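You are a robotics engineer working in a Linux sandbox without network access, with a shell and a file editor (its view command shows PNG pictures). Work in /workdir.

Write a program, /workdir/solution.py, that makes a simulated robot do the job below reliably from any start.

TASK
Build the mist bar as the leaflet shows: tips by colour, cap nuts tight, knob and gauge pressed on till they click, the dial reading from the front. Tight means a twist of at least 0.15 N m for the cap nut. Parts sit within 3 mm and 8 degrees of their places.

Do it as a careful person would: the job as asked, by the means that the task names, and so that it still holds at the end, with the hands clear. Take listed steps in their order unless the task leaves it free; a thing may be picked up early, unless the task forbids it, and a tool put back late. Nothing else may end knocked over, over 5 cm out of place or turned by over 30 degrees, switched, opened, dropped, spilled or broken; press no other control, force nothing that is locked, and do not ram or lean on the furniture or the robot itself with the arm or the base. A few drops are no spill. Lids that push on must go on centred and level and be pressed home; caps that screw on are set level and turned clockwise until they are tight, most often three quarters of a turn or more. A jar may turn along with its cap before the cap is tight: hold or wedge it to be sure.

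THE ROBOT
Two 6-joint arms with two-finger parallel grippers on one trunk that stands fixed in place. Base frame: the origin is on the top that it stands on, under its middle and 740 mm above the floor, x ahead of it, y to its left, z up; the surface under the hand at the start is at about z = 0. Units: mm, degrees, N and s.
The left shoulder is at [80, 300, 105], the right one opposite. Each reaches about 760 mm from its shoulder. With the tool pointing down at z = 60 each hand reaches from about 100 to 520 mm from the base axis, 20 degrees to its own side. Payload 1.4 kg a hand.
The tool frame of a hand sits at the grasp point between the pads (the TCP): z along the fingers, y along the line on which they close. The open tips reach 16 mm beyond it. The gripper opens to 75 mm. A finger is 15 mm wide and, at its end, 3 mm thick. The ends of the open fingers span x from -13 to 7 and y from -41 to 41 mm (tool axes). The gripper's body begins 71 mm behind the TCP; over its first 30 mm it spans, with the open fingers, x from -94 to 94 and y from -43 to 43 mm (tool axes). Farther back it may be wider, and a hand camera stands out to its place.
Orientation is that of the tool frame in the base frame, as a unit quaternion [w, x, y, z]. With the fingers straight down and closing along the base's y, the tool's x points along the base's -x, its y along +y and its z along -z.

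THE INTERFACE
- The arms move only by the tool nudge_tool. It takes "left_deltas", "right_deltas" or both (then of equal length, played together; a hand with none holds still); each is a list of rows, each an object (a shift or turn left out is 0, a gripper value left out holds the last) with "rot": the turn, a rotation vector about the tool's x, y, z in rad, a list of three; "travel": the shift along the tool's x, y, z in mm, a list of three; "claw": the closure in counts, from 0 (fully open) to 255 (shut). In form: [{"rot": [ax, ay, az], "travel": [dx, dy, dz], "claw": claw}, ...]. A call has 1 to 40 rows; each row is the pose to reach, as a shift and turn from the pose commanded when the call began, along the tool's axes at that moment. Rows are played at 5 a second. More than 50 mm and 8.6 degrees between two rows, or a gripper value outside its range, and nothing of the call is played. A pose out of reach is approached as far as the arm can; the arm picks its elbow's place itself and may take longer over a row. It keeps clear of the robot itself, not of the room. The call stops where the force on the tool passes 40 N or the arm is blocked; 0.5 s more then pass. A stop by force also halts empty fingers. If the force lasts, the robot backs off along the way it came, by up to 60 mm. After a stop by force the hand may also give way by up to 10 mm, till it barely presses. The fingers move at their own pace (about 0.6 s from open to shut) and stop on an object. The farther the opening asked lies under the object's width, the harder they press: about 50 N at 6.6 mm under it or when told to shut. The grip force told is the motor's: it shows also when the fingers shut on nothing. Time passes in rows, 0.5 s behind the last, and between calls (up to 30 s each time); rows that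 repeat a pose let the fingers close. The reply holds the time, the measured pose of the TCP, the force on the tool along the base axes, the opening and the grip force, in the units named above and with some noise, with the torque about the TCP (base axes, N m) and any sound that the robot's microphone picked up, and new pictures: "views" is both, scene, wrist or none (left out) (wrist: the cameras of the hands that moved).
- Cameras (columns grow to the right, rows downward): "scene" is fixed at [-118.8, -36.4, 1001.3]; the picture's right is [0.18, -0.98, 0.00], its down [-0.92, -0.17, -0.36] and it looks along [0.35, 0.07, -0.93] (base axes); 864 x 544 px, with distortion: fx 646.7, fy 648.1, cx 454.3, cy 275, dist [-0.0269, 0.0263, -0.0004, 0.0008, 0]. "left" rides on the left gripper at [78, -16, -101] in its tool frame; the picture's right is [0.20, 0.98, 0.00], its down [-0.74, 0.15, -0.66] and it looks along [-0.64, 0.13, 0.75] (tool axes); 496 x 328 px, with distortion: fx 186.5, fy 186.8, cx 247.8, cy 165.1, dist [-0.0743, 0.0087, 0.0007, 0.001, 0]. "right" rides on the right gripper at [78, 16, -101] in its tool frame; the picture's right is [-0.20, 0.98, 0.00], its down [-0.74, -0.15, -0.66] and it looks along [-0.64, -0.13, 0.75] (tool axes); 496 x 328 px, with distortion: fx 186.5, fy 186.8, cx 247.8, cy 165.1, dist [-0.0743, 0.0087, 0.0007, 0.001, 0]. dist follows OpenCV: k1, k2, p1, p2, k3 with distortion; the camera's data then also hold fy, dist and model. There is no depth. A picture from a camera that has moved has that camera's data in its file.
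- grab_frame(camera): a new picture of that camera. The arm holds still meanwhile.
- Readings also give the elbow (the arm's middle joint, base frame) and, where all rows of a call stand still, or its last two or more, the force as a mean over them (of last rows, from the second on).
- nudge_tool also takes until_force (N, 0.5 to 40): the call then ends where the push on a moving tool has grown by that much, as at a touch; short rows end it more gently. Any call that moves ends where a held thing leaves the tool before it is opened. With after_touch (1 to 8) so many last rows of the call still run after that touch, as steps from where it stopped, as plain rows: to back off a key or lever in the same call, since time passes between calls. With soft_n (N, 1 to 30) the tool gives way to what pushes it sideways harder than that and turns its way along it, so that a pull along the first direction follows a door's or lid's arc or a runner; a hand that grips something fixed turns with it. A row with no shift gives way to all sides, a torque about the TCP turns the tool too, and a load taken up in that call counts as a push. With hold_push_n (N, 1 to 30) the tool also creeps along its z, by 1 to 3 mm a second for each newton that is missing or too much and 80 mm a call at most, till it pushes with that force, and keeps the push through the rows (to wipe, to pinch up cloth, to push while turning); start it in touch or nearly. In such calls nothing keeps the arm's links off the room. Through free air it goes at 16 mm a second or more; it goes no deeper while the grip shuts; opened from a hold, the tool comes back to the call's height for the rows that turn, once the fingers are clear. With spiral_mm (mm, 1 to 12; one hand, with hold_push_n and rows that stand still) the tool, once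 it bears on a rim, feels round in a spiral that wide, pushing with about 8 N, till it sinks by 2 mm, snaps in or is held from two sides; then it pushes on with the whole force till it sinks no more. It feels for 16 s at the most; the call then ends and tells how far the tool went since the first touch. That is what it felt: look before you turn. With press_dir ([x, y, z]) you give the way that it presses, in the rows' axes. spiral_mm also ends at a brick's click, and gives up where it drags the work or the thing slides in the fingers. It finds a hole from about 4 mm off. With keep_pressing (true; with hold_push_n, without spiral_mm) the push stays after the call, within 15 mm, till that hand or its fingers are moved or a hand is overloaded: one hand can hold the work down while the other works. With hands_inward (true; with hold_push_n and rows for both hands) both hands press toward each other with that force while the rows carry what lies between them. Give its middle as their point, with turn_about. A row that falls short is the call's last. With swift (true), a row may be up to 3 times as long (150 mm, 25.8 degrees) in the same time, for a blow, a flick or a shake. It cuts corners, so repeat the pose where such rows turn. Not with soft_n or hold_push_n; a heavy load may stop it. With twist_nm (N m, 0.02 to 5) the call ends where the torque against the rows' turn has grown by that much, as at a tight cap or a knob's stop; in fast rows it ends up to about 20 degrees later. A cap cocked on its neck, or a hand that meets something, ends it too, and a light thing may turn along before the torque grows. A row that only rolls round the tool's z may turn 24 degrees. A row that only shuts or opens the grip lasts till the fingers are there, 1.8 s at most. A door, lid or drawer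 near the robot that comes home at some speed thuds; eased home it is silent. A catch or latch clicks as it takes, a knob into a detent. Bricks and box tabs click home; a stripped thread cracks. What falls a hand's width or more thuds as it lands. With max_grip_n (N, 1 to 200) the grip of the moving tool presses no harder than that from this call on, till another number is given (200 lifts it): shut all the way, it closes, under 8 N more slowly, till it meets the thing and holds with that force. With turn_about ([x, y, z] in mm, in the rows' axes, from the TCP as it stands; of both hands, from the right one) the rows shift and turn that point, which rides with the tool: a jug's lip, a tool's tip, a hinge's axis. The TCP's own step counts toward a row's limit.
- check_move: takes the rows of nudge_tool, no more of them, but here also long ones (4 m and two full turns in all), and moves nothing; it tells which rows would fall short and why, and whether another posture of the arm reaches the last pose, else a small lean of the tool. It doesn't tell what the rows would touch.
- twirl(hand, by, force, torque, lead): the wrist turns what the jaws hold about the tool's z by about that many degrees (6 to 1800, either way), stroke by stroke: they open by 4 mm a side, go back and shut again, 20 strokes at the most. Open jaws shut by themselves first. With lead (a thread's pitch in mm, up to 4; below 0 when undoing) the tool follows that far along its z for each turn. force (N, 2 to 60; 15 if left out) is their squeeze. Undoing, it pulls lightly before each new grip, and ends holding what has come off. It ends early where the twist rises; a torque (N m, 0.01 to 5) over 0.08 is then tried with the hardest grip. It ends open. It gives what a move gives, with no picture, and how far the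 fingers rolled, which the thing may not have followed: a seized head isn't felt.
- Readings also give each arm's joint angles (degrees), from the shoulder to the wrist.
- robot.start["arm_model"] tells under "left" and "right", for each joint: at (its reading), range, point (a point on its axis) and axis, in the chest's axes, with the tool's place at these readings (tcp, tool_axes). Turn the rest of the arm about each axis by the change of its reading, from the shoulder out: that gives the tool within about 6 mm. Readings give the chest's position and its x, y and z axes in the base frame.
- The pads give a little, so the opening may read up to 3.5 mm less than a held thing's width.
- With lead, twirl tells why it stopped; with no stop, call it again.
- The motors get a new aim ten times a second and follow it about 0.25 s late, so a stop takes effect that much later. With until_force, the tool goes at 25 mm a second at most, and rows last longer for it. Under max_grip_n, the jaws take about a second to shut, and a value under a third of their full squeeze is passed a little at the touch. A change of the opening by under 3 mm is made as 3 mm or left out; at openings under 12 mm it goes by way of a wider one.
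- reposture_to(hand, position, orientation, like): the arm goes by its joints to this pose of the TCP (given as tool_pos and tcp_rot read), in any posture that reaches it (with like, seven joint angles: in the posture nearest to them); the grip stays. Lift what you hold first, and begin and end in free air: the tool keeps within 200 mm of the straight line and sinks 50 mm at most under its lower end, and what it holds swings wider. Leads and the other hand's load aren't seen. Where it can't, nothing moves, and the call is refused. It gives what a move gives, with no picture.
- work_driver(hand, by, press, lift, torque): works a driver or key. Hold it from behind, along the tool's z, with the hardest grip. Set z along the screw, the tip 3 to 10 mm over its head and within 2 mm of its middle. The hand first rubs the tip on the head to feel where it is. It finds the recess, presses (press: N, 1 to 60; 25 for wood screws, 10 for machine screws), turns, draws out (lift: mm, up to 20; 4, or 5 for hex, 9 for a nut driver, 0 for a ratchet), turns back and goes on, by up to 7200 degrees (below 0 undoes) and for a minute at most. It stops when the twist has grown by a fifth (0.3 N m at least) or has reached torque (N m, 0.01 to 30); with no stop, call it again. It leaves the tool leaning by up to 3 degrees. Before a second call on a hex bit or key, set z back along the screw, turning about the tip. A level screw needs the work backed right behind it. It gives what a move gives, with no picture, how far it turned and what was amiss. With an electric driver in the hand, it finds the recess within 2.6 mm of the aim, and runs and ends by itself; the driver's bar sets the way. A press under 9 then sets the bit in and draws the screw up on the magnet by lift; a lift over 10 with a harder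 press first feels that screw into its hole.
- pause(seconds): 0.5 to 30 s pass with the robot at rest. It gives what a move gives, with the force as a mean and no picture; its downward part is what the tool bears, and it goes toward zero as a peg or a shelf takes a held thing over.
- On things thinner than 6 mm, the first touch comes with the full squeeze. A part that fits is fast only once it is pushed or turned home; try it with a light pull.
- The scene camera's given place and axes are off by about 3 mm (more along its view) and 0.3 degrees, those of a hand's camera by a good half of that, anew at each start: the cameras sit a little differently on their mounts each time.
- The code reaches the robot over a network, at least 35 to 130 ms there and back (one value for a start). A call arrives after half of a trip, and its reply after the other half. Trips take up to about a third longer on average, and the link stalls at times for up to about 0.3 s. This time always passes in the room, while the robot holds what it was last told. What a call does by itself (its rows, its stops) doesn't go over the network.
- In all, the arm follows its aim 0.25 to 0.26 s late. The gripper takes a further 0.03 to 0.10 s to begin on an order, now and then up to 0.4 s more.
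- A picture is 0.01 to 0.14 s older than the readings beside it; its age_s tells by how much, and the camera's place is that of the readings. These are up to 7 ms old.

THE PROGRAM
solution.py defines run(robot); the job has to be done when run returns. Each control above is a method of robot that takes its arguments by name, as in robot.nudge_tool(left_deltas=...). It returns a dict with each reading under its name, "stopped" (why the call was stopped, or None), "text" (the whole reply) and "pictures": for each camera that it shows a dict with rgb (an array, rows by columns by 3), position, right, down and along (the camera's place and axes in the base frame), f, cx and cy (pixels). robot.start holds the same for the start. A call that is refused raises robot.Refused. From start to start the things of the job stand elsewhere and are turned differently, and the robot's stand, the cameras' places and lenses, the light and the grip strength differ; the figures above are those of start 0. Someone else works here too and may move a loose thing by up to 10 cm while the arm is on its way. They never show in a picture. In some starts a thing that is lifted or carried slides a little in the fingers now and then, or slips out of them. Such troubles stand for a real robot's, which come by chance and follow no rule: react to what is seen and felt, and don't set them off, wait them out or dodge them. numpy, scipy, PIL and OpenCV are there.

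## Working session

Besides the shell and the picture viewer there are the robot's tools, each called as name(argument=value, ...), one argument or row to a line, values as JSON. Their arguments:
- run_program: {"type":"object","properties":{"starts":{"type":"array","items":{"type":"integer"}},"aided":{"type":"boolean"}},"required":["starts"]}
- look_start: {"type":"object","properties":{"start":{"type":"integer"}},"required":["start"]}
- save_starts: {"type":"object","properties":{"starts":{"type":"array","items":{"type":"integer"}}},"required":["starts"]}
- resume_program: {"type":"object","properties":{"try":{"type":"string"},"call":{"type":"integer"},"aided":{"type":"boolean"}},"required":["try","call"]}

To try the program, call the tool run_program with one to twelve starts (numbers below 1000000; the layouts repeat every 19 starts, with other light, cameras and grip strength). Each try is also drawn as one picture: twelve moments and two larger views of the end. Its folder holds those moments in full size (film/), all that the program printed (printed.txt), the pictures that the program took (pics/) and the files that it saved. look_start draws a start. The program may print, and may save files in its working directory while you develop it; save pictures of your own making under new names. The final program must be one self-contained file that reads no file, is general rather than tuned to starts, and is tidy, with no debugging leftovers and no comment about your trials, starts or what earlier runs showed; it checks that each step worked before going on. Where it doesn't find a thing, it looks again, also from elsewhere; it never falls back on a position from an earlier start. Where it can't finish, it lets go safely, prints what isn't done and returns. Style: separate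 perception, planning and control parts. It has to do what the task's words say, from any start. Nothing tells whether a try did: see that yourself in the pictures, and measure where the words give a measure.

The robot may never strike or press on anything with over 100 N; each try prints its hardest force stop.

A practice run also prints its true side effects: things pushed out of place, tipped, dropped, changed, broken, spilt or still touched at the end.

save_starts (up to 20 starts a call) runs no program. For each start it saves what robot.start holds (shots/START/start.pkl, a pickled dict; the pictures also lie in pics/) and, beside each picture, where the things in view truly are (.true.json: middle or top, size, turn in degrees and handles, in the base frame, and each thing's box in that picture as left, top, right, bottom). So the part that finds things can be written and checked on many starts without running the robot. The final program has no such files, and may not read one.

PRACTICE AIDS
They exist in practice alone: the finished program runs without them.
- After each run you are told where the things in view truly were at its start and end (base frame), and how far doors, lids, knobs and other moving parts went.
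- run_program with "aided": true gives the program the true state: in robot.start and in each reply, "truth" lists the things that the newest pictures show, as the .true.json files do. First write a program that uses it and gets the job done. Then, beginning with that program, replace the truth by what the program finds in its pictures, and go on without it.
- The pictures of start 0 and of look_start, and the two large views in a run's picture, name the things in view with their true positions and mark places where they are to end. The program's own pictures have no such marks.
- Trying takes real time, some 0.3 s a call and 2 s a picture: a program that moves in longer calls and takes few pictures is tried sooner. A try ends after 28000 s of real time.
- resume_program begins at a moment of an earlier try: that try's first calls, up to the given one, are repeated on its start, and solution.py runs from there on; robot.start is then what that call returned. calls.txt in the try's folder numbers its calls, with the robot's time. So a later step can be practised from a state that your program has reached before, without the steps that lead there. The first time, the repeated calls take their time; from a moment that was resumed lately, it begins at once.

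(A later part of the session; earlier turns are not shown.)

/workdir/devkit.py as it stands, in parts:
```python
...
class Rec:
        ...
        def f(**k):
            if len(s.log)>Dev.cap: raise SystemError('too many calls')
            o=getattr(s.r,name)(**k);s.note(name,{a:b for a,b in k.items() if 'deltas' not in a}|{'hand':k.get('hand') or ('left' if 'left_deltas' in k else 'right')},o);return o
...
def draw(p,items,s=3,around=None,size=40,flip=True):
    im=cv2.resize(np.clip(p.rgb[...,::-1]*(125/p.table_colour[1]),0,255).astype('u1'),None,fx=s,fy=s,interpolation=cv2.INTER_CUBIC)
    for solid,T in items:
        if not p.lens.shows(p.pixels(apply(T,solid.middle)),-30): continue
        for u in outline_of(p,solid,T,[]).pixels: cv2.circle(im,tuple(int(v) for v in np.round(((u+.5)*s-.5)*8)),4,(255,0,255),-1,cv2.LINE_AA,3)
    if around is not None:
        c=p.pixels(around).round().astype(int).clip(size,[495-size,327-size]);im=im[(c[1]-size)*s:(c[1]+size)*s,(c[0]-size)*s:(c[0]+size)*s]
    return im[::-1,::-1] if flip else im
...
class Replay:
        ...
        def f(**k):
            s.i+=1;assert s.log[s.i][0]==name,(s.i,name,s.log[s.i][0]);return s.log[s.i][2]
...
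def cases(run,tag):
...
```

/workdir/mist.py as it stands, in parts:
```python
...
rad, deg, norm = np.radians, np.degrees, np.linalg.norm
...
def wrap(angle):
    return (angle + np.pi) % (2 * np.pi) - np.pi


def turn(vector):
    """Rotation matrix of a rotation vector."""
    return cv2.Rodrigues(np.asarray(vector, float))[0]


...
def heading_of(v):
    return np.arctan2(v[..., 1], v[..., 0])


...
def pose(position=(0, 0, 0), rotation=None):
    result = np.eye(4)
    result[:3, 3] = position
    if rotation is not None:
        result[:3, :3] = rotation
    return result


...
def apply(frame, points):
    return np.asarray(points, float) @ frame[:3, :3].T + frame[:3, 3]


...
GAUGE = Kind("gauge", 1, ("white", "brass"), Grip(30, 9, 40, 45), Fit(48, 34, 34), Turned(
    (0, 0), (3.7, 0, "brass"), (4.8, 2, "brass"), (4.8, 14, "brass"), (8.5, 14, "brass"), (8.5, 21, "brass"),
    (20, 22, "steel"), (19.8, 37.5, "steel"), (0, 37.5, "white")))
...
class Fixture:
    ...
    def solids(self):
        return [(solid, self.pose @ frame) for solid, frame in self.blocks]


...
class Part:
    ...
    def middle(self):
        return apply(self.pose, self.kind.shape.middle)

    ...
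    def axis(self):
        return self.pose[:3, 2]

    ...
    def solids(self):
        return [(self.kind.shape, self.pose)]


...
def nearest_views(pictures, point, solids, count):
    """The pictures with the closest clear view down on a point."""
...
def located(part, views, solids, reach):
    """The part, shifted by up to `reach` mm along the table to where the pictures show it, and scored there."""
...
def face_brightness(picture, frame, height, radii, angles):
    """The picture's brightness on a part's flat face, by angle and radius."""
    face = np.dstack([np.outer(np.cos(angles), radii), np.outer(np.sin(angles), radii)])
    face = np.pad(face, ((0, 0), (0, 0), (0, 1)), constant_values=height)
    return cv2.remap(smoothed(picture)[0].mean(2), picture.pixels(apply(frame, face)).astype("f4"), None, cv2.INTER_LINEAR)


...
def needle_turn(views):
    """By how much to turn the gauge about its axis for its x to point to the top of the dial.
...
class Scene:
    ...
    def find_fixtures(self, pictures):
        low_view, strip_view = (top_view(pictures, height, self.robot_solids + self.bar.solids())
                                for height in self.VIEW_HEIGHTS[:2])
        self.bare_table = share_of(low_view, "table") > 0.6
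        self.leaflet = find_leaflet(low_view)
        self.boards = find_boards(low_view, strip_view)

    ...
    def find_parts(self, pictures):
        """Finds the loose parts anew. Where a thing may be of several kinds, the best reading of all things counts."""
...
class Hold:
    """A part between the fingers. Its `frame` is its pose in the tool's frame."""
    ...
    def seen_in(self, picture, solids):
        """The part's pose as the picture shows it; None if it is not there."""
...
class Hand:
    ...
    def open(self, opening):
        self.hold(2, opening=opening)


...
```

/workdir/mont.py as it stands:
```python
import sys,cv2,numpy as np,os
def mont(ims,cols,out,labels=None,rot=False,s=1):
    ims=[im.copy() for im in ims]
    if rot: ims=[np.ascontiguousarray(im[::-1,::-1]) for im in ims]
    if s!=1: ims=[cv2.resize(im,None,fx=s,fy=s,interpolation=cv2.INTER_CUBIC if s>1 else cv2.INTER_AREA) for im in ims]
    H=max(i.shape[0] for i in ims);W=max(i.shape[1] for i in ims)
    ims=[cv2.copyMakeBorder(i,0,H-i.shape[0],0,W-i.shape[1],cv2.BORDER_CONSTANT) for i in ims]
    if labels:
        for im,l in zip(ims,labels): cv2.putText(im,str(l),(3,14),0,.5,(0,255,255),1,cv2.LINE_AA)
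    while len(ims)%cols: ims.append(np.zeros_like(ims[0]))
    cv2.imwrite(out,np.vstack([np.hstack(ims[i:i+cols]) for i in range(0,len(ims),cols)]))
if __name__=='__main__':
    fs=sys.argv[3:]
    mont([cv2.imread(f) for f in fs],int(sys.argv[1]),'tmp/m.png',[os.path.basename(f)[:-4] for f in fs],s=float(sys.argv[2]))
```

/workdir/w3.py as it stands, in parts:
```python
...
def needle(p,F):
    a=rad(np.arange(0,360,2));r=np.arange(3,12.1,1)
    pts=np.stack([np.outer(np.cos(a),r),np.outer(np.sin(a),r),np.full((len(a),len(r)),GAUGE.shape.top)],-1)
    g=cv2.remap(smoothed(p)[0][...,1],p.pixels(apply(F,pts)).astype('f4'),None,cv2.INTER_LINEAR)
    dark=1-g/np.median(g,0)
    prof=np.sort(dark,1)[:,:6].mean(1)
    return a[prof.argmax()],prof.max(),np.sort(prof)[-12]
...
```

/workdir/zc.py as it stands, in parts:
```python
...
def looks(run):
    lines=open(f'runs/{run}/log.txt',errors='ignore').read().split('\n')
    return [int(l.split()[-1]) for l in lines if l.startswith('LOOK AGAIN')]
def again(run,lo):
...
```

```bash
cd /workdir; cat > zq.py <<'E'
# gauge search in all look-agains: score at the true place vs. what is found
import sys
from zc import *
mist.trace=lambda *a:None
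def true_part(t,sc,pics):
    c=np.array(t['centre'])-(1.3,.3,0);sol=sc.solids();best=None
    for yaw in rad(np.arange(0,360,15)) if 5<t['tilt']<175 else [0]:
        R=turn(yaw*Z_AXIS)@turn(rad(t['tilt'])*Y_AXIS);p=Part(GAUGE,pose(c,R)@pose(-GAUGE.shape.middle))
        p=located(p,nearest_views(pics,c,sol,5),sol,3)
        if best is None or p.score>best.score: best=p
    return best
if __name__=='__main__':
  ims=[]
  for a in sys.argv[1:]:
    run,_,cs=a.partition(':')
    for lo in list(map(int,cs.split(','))) if cs else looks(run):
        sc,pics,T=again(run,lo)
        if sum(map(len,sc.stacks))<14: continue
        t=[t for t in T if 'gauge' in t['name']];t0=time.time();sc.find_fixtures(pics);sc.find_parts(pics);dt=time.time()-t0;f=[p for p in sc.loose if p.kind is GAUGE]
        if not t: print(run,lo,'no truth');continue
        t=t[0];e=norm(f[0].middle-t['centre']) if f else 999;L=deg(np.arccos(f[0].axis[2])) if f else 0
        if e<5.5 and abs(L-t['tilt'])<14 and not cs: continue
        sc.loose=[];g=true_part(t,sc,pics)
        print(run,lo,'%.0fs'%dt,'truth',t['centre'],t['tilt'],'score there %.2f'%g.score,'views',[int(norm(v.eye-g.middle)) for v in nearest_views(pics,g.middle,sc.solids(),5)],'| found',f and '%s L%d %.2f'%(f[0].middle.round(),L,f[0].score),flush=True)
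        for v in nearest_views(pics,g.middle,sc.solids(),2): ims.append(draw(v,g.solids(),3,g.middle,40))
  if ims: mont(ims,8,'tmp/m.png',s=.8)
E
(OMP_NUM_THREADS=1 python zq.py 035_start39 035_start41 035_start42 035_start43 > tmp/a.txt; ) & sleep 1; OMP_NUM_THREADS=1 python zq.py 035_start40 035_start44 032_start20 032_start24 > tmp/b.txt; wait; cat tmp/a.txt tmp/b.txt
```

```text
Still running in the background as job /tmp/bash_jobs.1000/669bafb0830d (pid 10542).
```

View /workdir/tmp/m.png

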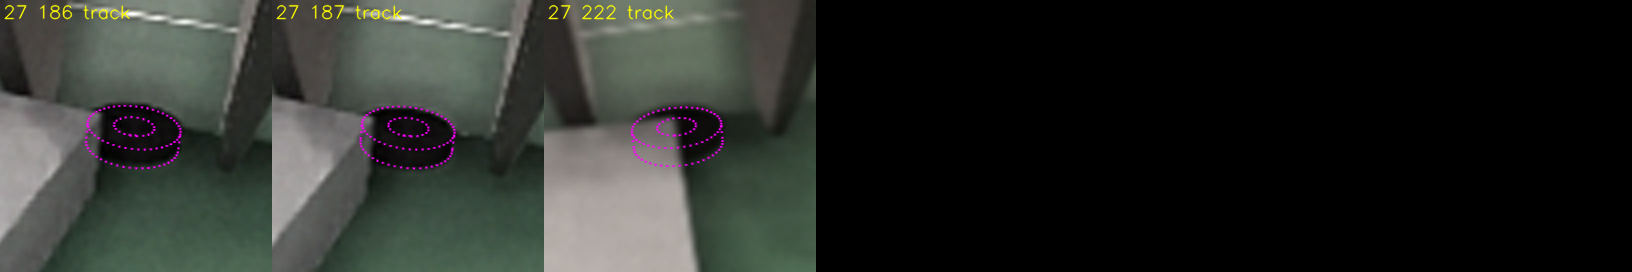

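```bash
cd /workdir; cat tmp/a.txt tmp/b.txt; cat /tmp/bash_jobs.1000/669bafb0830d/stderr | tail -5
```

```text
035_start42 833 9s truth [321.0, -291.0, 26.0] 38 score there 1.59 views [280, 287, 312, 313, 316] | found [ 328. -285.   28.] L53 1.50
035_start42 915 7s truth [331.0, -288.0, 33.0] 0 score there 1.68 views [211, 246, 262, 281, 325] | found [ 332. -289.   23.] L0 1.45
035_start43 903 8s truth [259.0, -322.0, 33.0] 0 score there 1.73 views [193, 219, 250, 297, 321] | found [ 262. -327.   23.] L0 1.49
035_start43 950 24s truth [221.0, -37.0, 19.0] 0 score there 1.70 views [210, 218, 221, 258, 262] | found [208. -36.  14.] L53 1.02
035_start40 690 23s truth [377.0, -237.0, 15.0] 51 score there 1.61 views [250, 254, 302, 335, 343] | found [293.  40.  47.] L53 0.80
035_start40 722 28s truth [377.0, -237.0, 15.0] 51 score there 1.57 views [240, 255, 273, 309, 312] | found [ 373. -228.   19.] L0 0.97
035_start40 759 23s truth [377.0, -237.0, 15.0] 51 score there 1.63 views [294, 364, 374, 383, 431] | found [310. -61.  47.] L53 0.86
035_start40 784 24s truth [377.0, -237.0, 15.0] 51 score there 1.60 views [231, 252, 280, 283, 294] | found [318. 130.  47.] L53 0.83
035_start40 809 24s truth [377.0, -237.0, 15.0] 51 score there 1.58 views [250, 253, 304, 334, 343] | found [293.  40.  47.] L53 0.80
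035_start40 841 23s truth [377.0, -237.0, 15.0] 51 score there 1.55 views [239, 256, 275, 310, 312] | found [ 373. -228.   19.] L0 1.01
035_start40 883 25s truth [383.0, -229.0, 15.0] 52 score there 1.69 views [295, 369, 383, 390, 428] | found [314. -53.  53.] L90 0.79
035_start40 983 23s truth [316.0, -106.0, 53.0] 0 score there 1.49 views [182, 210, 230, 247, 254] | found [ 350. -112.   53.] L90 1.01
035_start40 1022 24s truth [316.0, -106.0, 53.0] 0 score there 1.66 views [161, 192, 193, 207, 218] | found []
035_start40 1050 26s truth [316.0, -106.0, 53.0] 0 score there 1.52 views [198, 205, 267, 277, 296] | found []
035_start40 1074 25s truth [316.0, -106.0, 53.0] 0 score there 1.73 views [184, 187, 202, 221, 222] | found []
035_start40 1099 23s truth [316.0, -106.0, 53.0] 0 score there 1.53 views [183, 211, 231, 247, 253] | found [ 354. -101.   53.] L90 0.95
035_start40 1122 23s truth [316.0, -106.0, 53.0] 0 score there 1.68 views [161, 193, 195, 204, 217] | found []
035_start40 1150 22s truth [316.0, -106.0, 53.0] 0 score there 1.52 views [198, 202, 267, 278, 297] | found []
035_start40 1174 26s truth [316.0, -106.0, 53.0] 0 score there 1.74 views [181, 185, 201, 221, 222] | found [ 329. -122.   47.] L53 1.22
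035_start40 1210 22s truth [316.0, -106.0, 53.0] 0 score there 1.56 views [182, 213, 230, 246, 251] | found [ 350. -113.   53.] L90 0.95
035_start40 1250 23s truth [316.0, -106.0, 53.0] 0 score there 1.68 views [160, 192, 192, 206, 220] | found []
035_start44 1006 28s truth [253.0, 4.0, 19.0] 0 score there 1.77 views [190, 215, 232, 238, 256] | found [263.   9.  14.] L53 1.34
035_start44 1179 27s truth [365.0, -100.0, 53.0] 0 score there 1.69 views [203, 214, 231, 240, 253] | found [ 399. -108.   53.] L90 1.18
035_start44 1215 16s truth [365.0, -100.0, 53.0] 0 score there 1.62 views [210, 246, 257, 294, 310] | found [ 412. -105.   14.] L53 1.64
035_start44 1238 23s truth [365.0, -100.0, 53.0] 0 score there 1.68 views [182, 211, 215, 226, 245] | found [369. 133.  47.] L53 0.73
035_start44 1266 26s truth [365.0, -100.0, 53.0] 0 score there 1.59 views [228, 231, 301, 315, 318] | found [ 425. -114.   14.] L53 0.88
035_start44 1299 33s truth [365.0, -100.0, 53.0] 0 score there 1.67 views [204, 212, 231, 241, 253] | found [ 398. -110.   53.] L90 1.13
032_start20 802 23s truth [374.0, -453.0, 25.0] 158 score there 1.35 views [305, 325, 348, 370] | found [ 378. -457.   19.] L180 0.97
032_start20 843 24s truth [373.0, -452.0, 25.0] 157 score there 1.37 views [239, 257, 284, 285, 328] | found [ 378. -453.   19.] L180 0.97
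032_start20 887 21s truth [371.0, -451.0, 25.0] 157 score there 1.38 views [239, 302, 430] | found [ 374. -456.   19.] L180 0.94
032_start24 887 19s truth [171.0, -349.0, 23.0] 166 score there 1.46 views [202, 220, 322] | found [ 171. -351.   19.] L180 1.24
032_start24 922 21s truth [171.0, -349.0, 23.0] 166 score there 1.38 views [211, 217, 320, 327, 487] | found [ 170. -352.   19.] L180 1.12
032_start24 946 18s truth [171.0, -349.0, 23.0] 166 score there 0.00 views [] | found [  67. -646.   19.] L0 0.82
```

View /workdir/tmp/m.png

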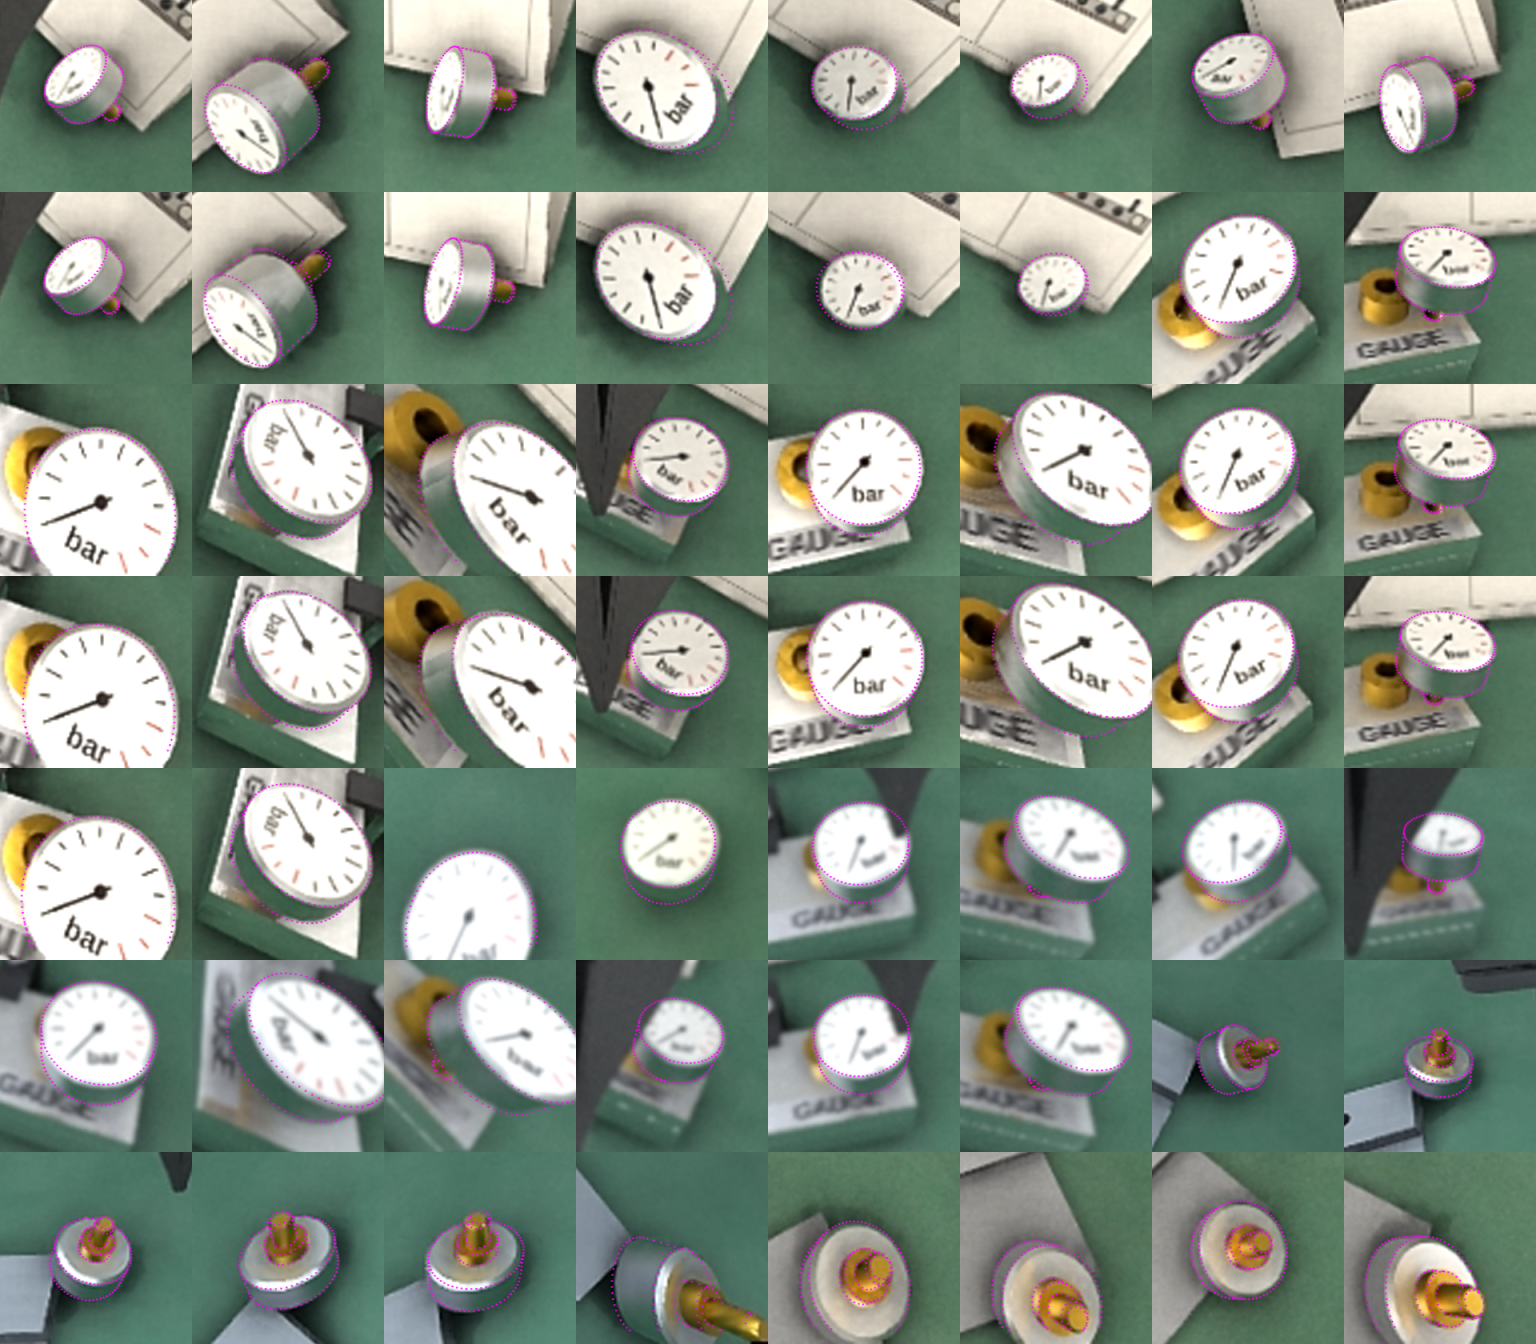

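```bash
cd /workdir; cat > zr.py <<'E'
import sys,glob
from devkit import *
mist.trace=lambda *a:None
D=[]
for run in [os.path.basename(d) for g in sys.argv[1:] for d in sorted(glob.glob(f'runs/{g}*'))]:
    last=None
    for p,part,sc,t,n in cases(run,'track held'):
        if part.kind is not GAUGE or not t or t['tilt']>6 or part.axis[2]<.95: continue
        if n['tag']=='held':
            if last==n['move']: continue
            last=n['move'];h=Hold.__new__(Hold);h.kind=GAUGE;h.frame=n['frame'];h.height_known=False;f=h.seen_in(p,sc.solids())
            if f is None: continue
        else:
            q=located(part,[p],sc.solids(),6);f=q.pose
            if q.score<.9 or norm(q.middle-t['centre'])>6: continue
        a=np.arange(0,360,2);grey=face_brightness(p,f,GAUGE.shape.top,np.arange(0,20,.5),rad(a))
        true=wrap(rad(t['yaw']+90)-heading_of(f[:,0]))
        D.append(dict(run=run,call=p.call,tag=n['tag'],grey=grey,true=true,dist=norm(p.eye-f[:3,3]),err=deg(wrap(needle_turn([(p,f)])-true)),im=draw(p,[(GAUGE.shape,f)],2,apply(f,(0,0,37)),50)))
pickle.dump(D,open('tmp/needle.pkl','wb'))
for tag in('track','held'):
    e=np.array([d['err'] for d in D if d['tag']==tag]);print(tag,len(e),np.percentile(e,[5,25,50,75,95]),(abs(e)>12).sum())
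B=[d for d in D if abs(d['err'])>12];print([(d['run'][4:],d['call'],d['tag'],int(d['err'])) for d in B])
if B: mont([d['im'] for d in B[:24]],8,'tmp/m.png',s=.9)
E
OMP_NUM_THREADS=1 python zr.py 032 034 035
```

```text
Traceback (most recent call last):
  File "/workdir/zr.py", line 11, in <module>
    last=n['move'];h=Hold.__new__(Hold);h.kind=GAUGE;h.frame=n['frame'];h.height_known=False;f=h.seen_in(p,sc.solids())
                                                                                               ~~~~~~~~~^^^^^^^^^^^^^^^
  File "/workdir/mist.py", line 1391, in seen_in
    if in_place or self.follow_slip(picture, solids):
                   ~~~~~~~~~~~~~~~~^^^^^^^^^^^^^^^^^
  File "/workdir/mist.py", line 1379, in follow_slip
    trace('   slip? %.2f/%.2f' % (readings[0][0], score), step[:3] @ tool[:3, :3], '%.0f' % deg(step[3:] @ tool[:3, 1]), truth(self.kind, apply(frame, shape.middle)))  #DEV
                                                                                                                         ^^^^^
NameError: name 'truth' is not defined
```

View /workdir/tmp/m.png

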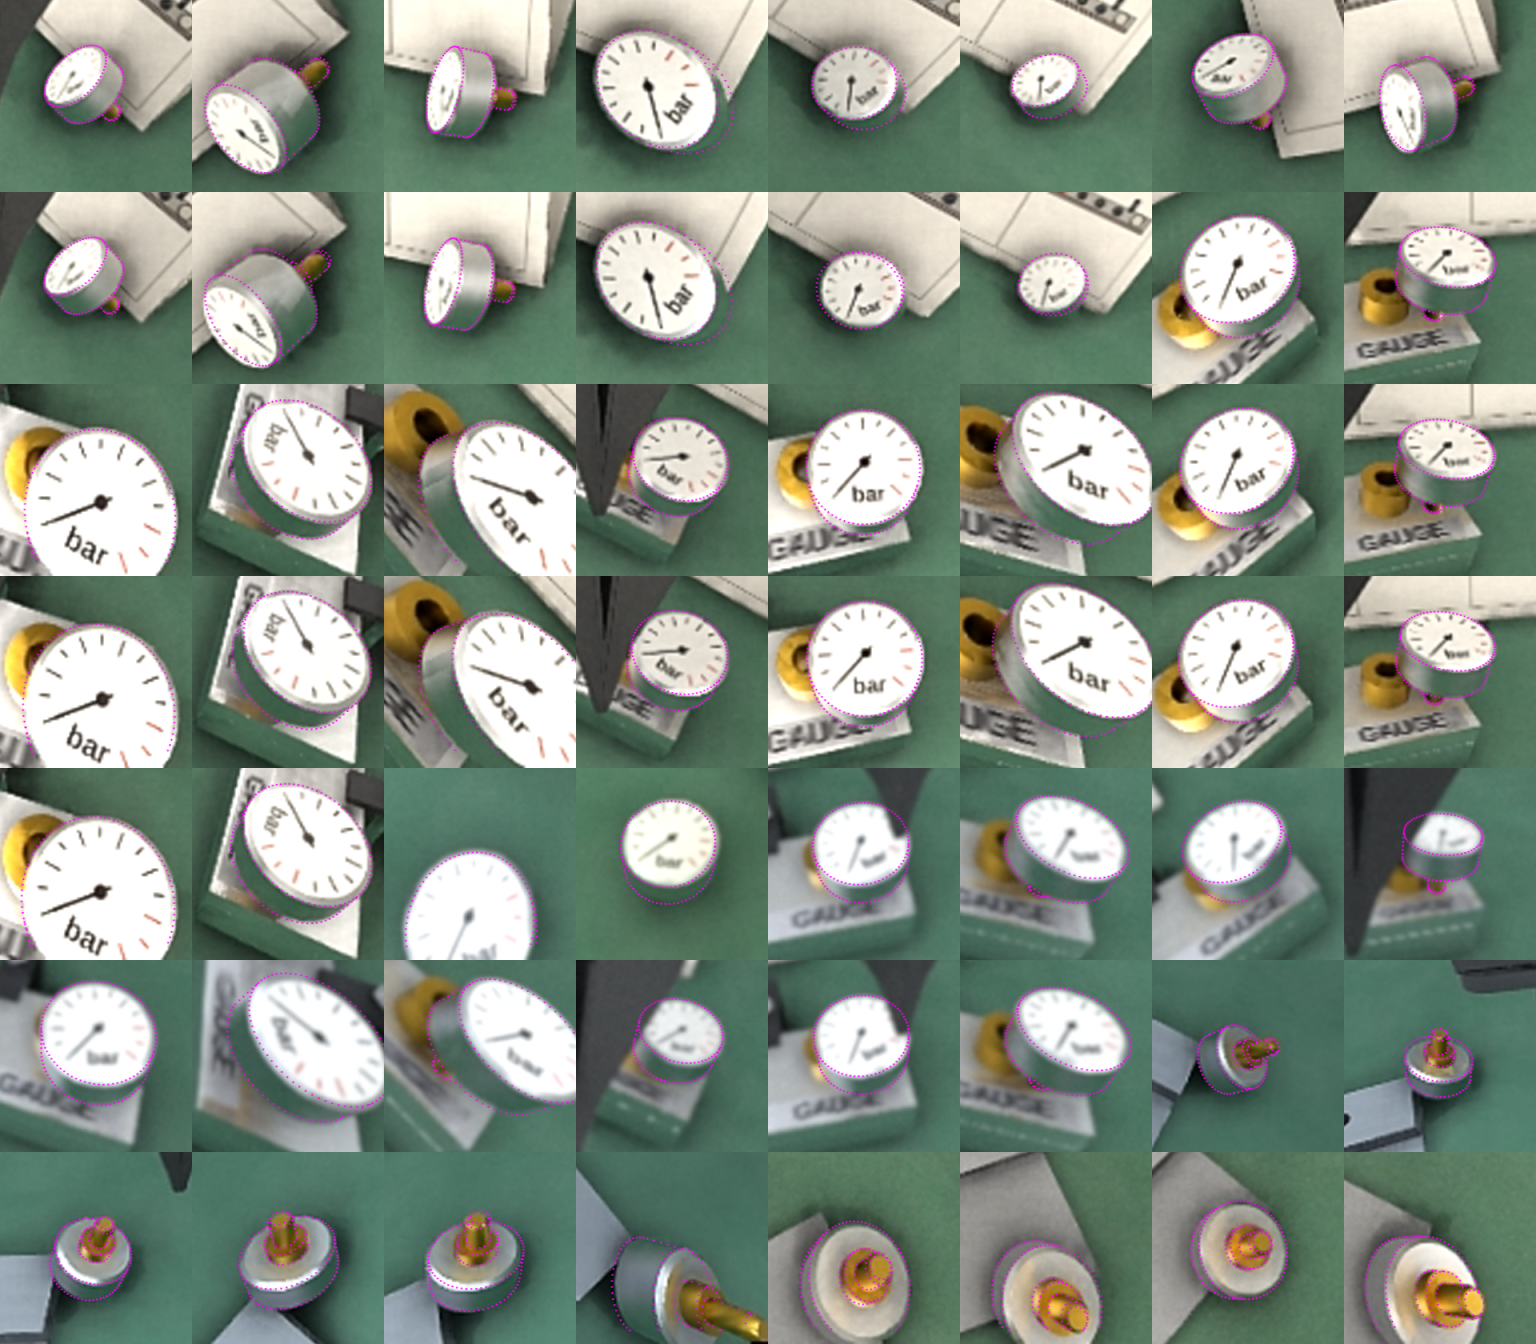

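```bash
cd /workdir; ls; ls src; wc -l src/*; cat build.sh; cat ed.py
```

```text
__pycache__
bak
build.sh
cal0.py
crop.py
dev0.py
dev_drop.py
dev_drop2.py
dev_solution.py
devkit.py
e1.py
ed.py
final.py
kin0.py
lab.py
lastpics.py
mist.py
mont.py
pics
rep.py
runs
shots
solution.py
src
start0
t.py
t1.py
t10.py
t11.py
t12.py
t13.py
t14.py
t15.py
t16.py
t17.py
t18.py
t2.py
t3.py
t4.py
t5.py
t6.py
t7.py
t8.py
t9.py
tmp
tr.sh
u1.py
u10.py
u11.py
u2.py
u3.py
u4.py
u5.py
u6.py
u7.py
u8.py
u9.py
v1.py
v2.py
v3.py
v4.py
v5.py
vis0.py
w1.py
w2.py
w3.py
w4.py
w5.py
w6.py
x1.py
x2.py
x3.py
x4.py
x5.py
x6.py
x7.py
x8.py
y1.py
y2.py
y3.py
y4.py
z1.py
z2.py
z3.py
z4.py
z5.py
z6.py
z7.py
z8.py
z9.py
za.py
zb.py
zc.py
zd.py
ze.py
zf.py
zg.py
zh.py
zi.py
zj.py
zk.py
zl.py
zm.py
zn.py
zo.py
zp.py
zq.py
zr.py
a_geometry.py
b_models.py
c_pictures.py
d_calibration.py
e_things.py
f_planning.py
g_control.py
h_skills.py
i_handling.py
j_job.py
   257 src/a_geometry.py
   225 src/b_models.py
   290 src/c_pictures.py
   152 src/d_calibration.py
   476 src/e_things.py
   320 src/f_planning.py
   184 src/g_control.py
    93 src/h_skills.py
   344 src/i_handling.py
    77 src/j_job.py
  2418 total
#!/bin/bash
cd /workdir && cat src/[a-z]_*.py > mist.py && grep -v '#DEV' mist.py > final.py
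def edit(p,*pairs):
    p=p if '/' in p or p.endswith('.py') else __import__('glob').glob(f'/workdir/src/{p}_*.py')[0]
    s=open(p).read()
    for a,b in pairs:
        if isinstance(a,tuple):
            assert s.count(a[0])==1,(p,a[0],s.count(a[0]))
            i=s.index(a[0]);j=s.index(a[1],i) if a[1] else len(s);s=s[:i]+b+s[j:]
        else:
            assert s.count(a)==1,(p,a,s.count(a))
            s=s.replace(a,b)
    open(p,'w').write(s)
```

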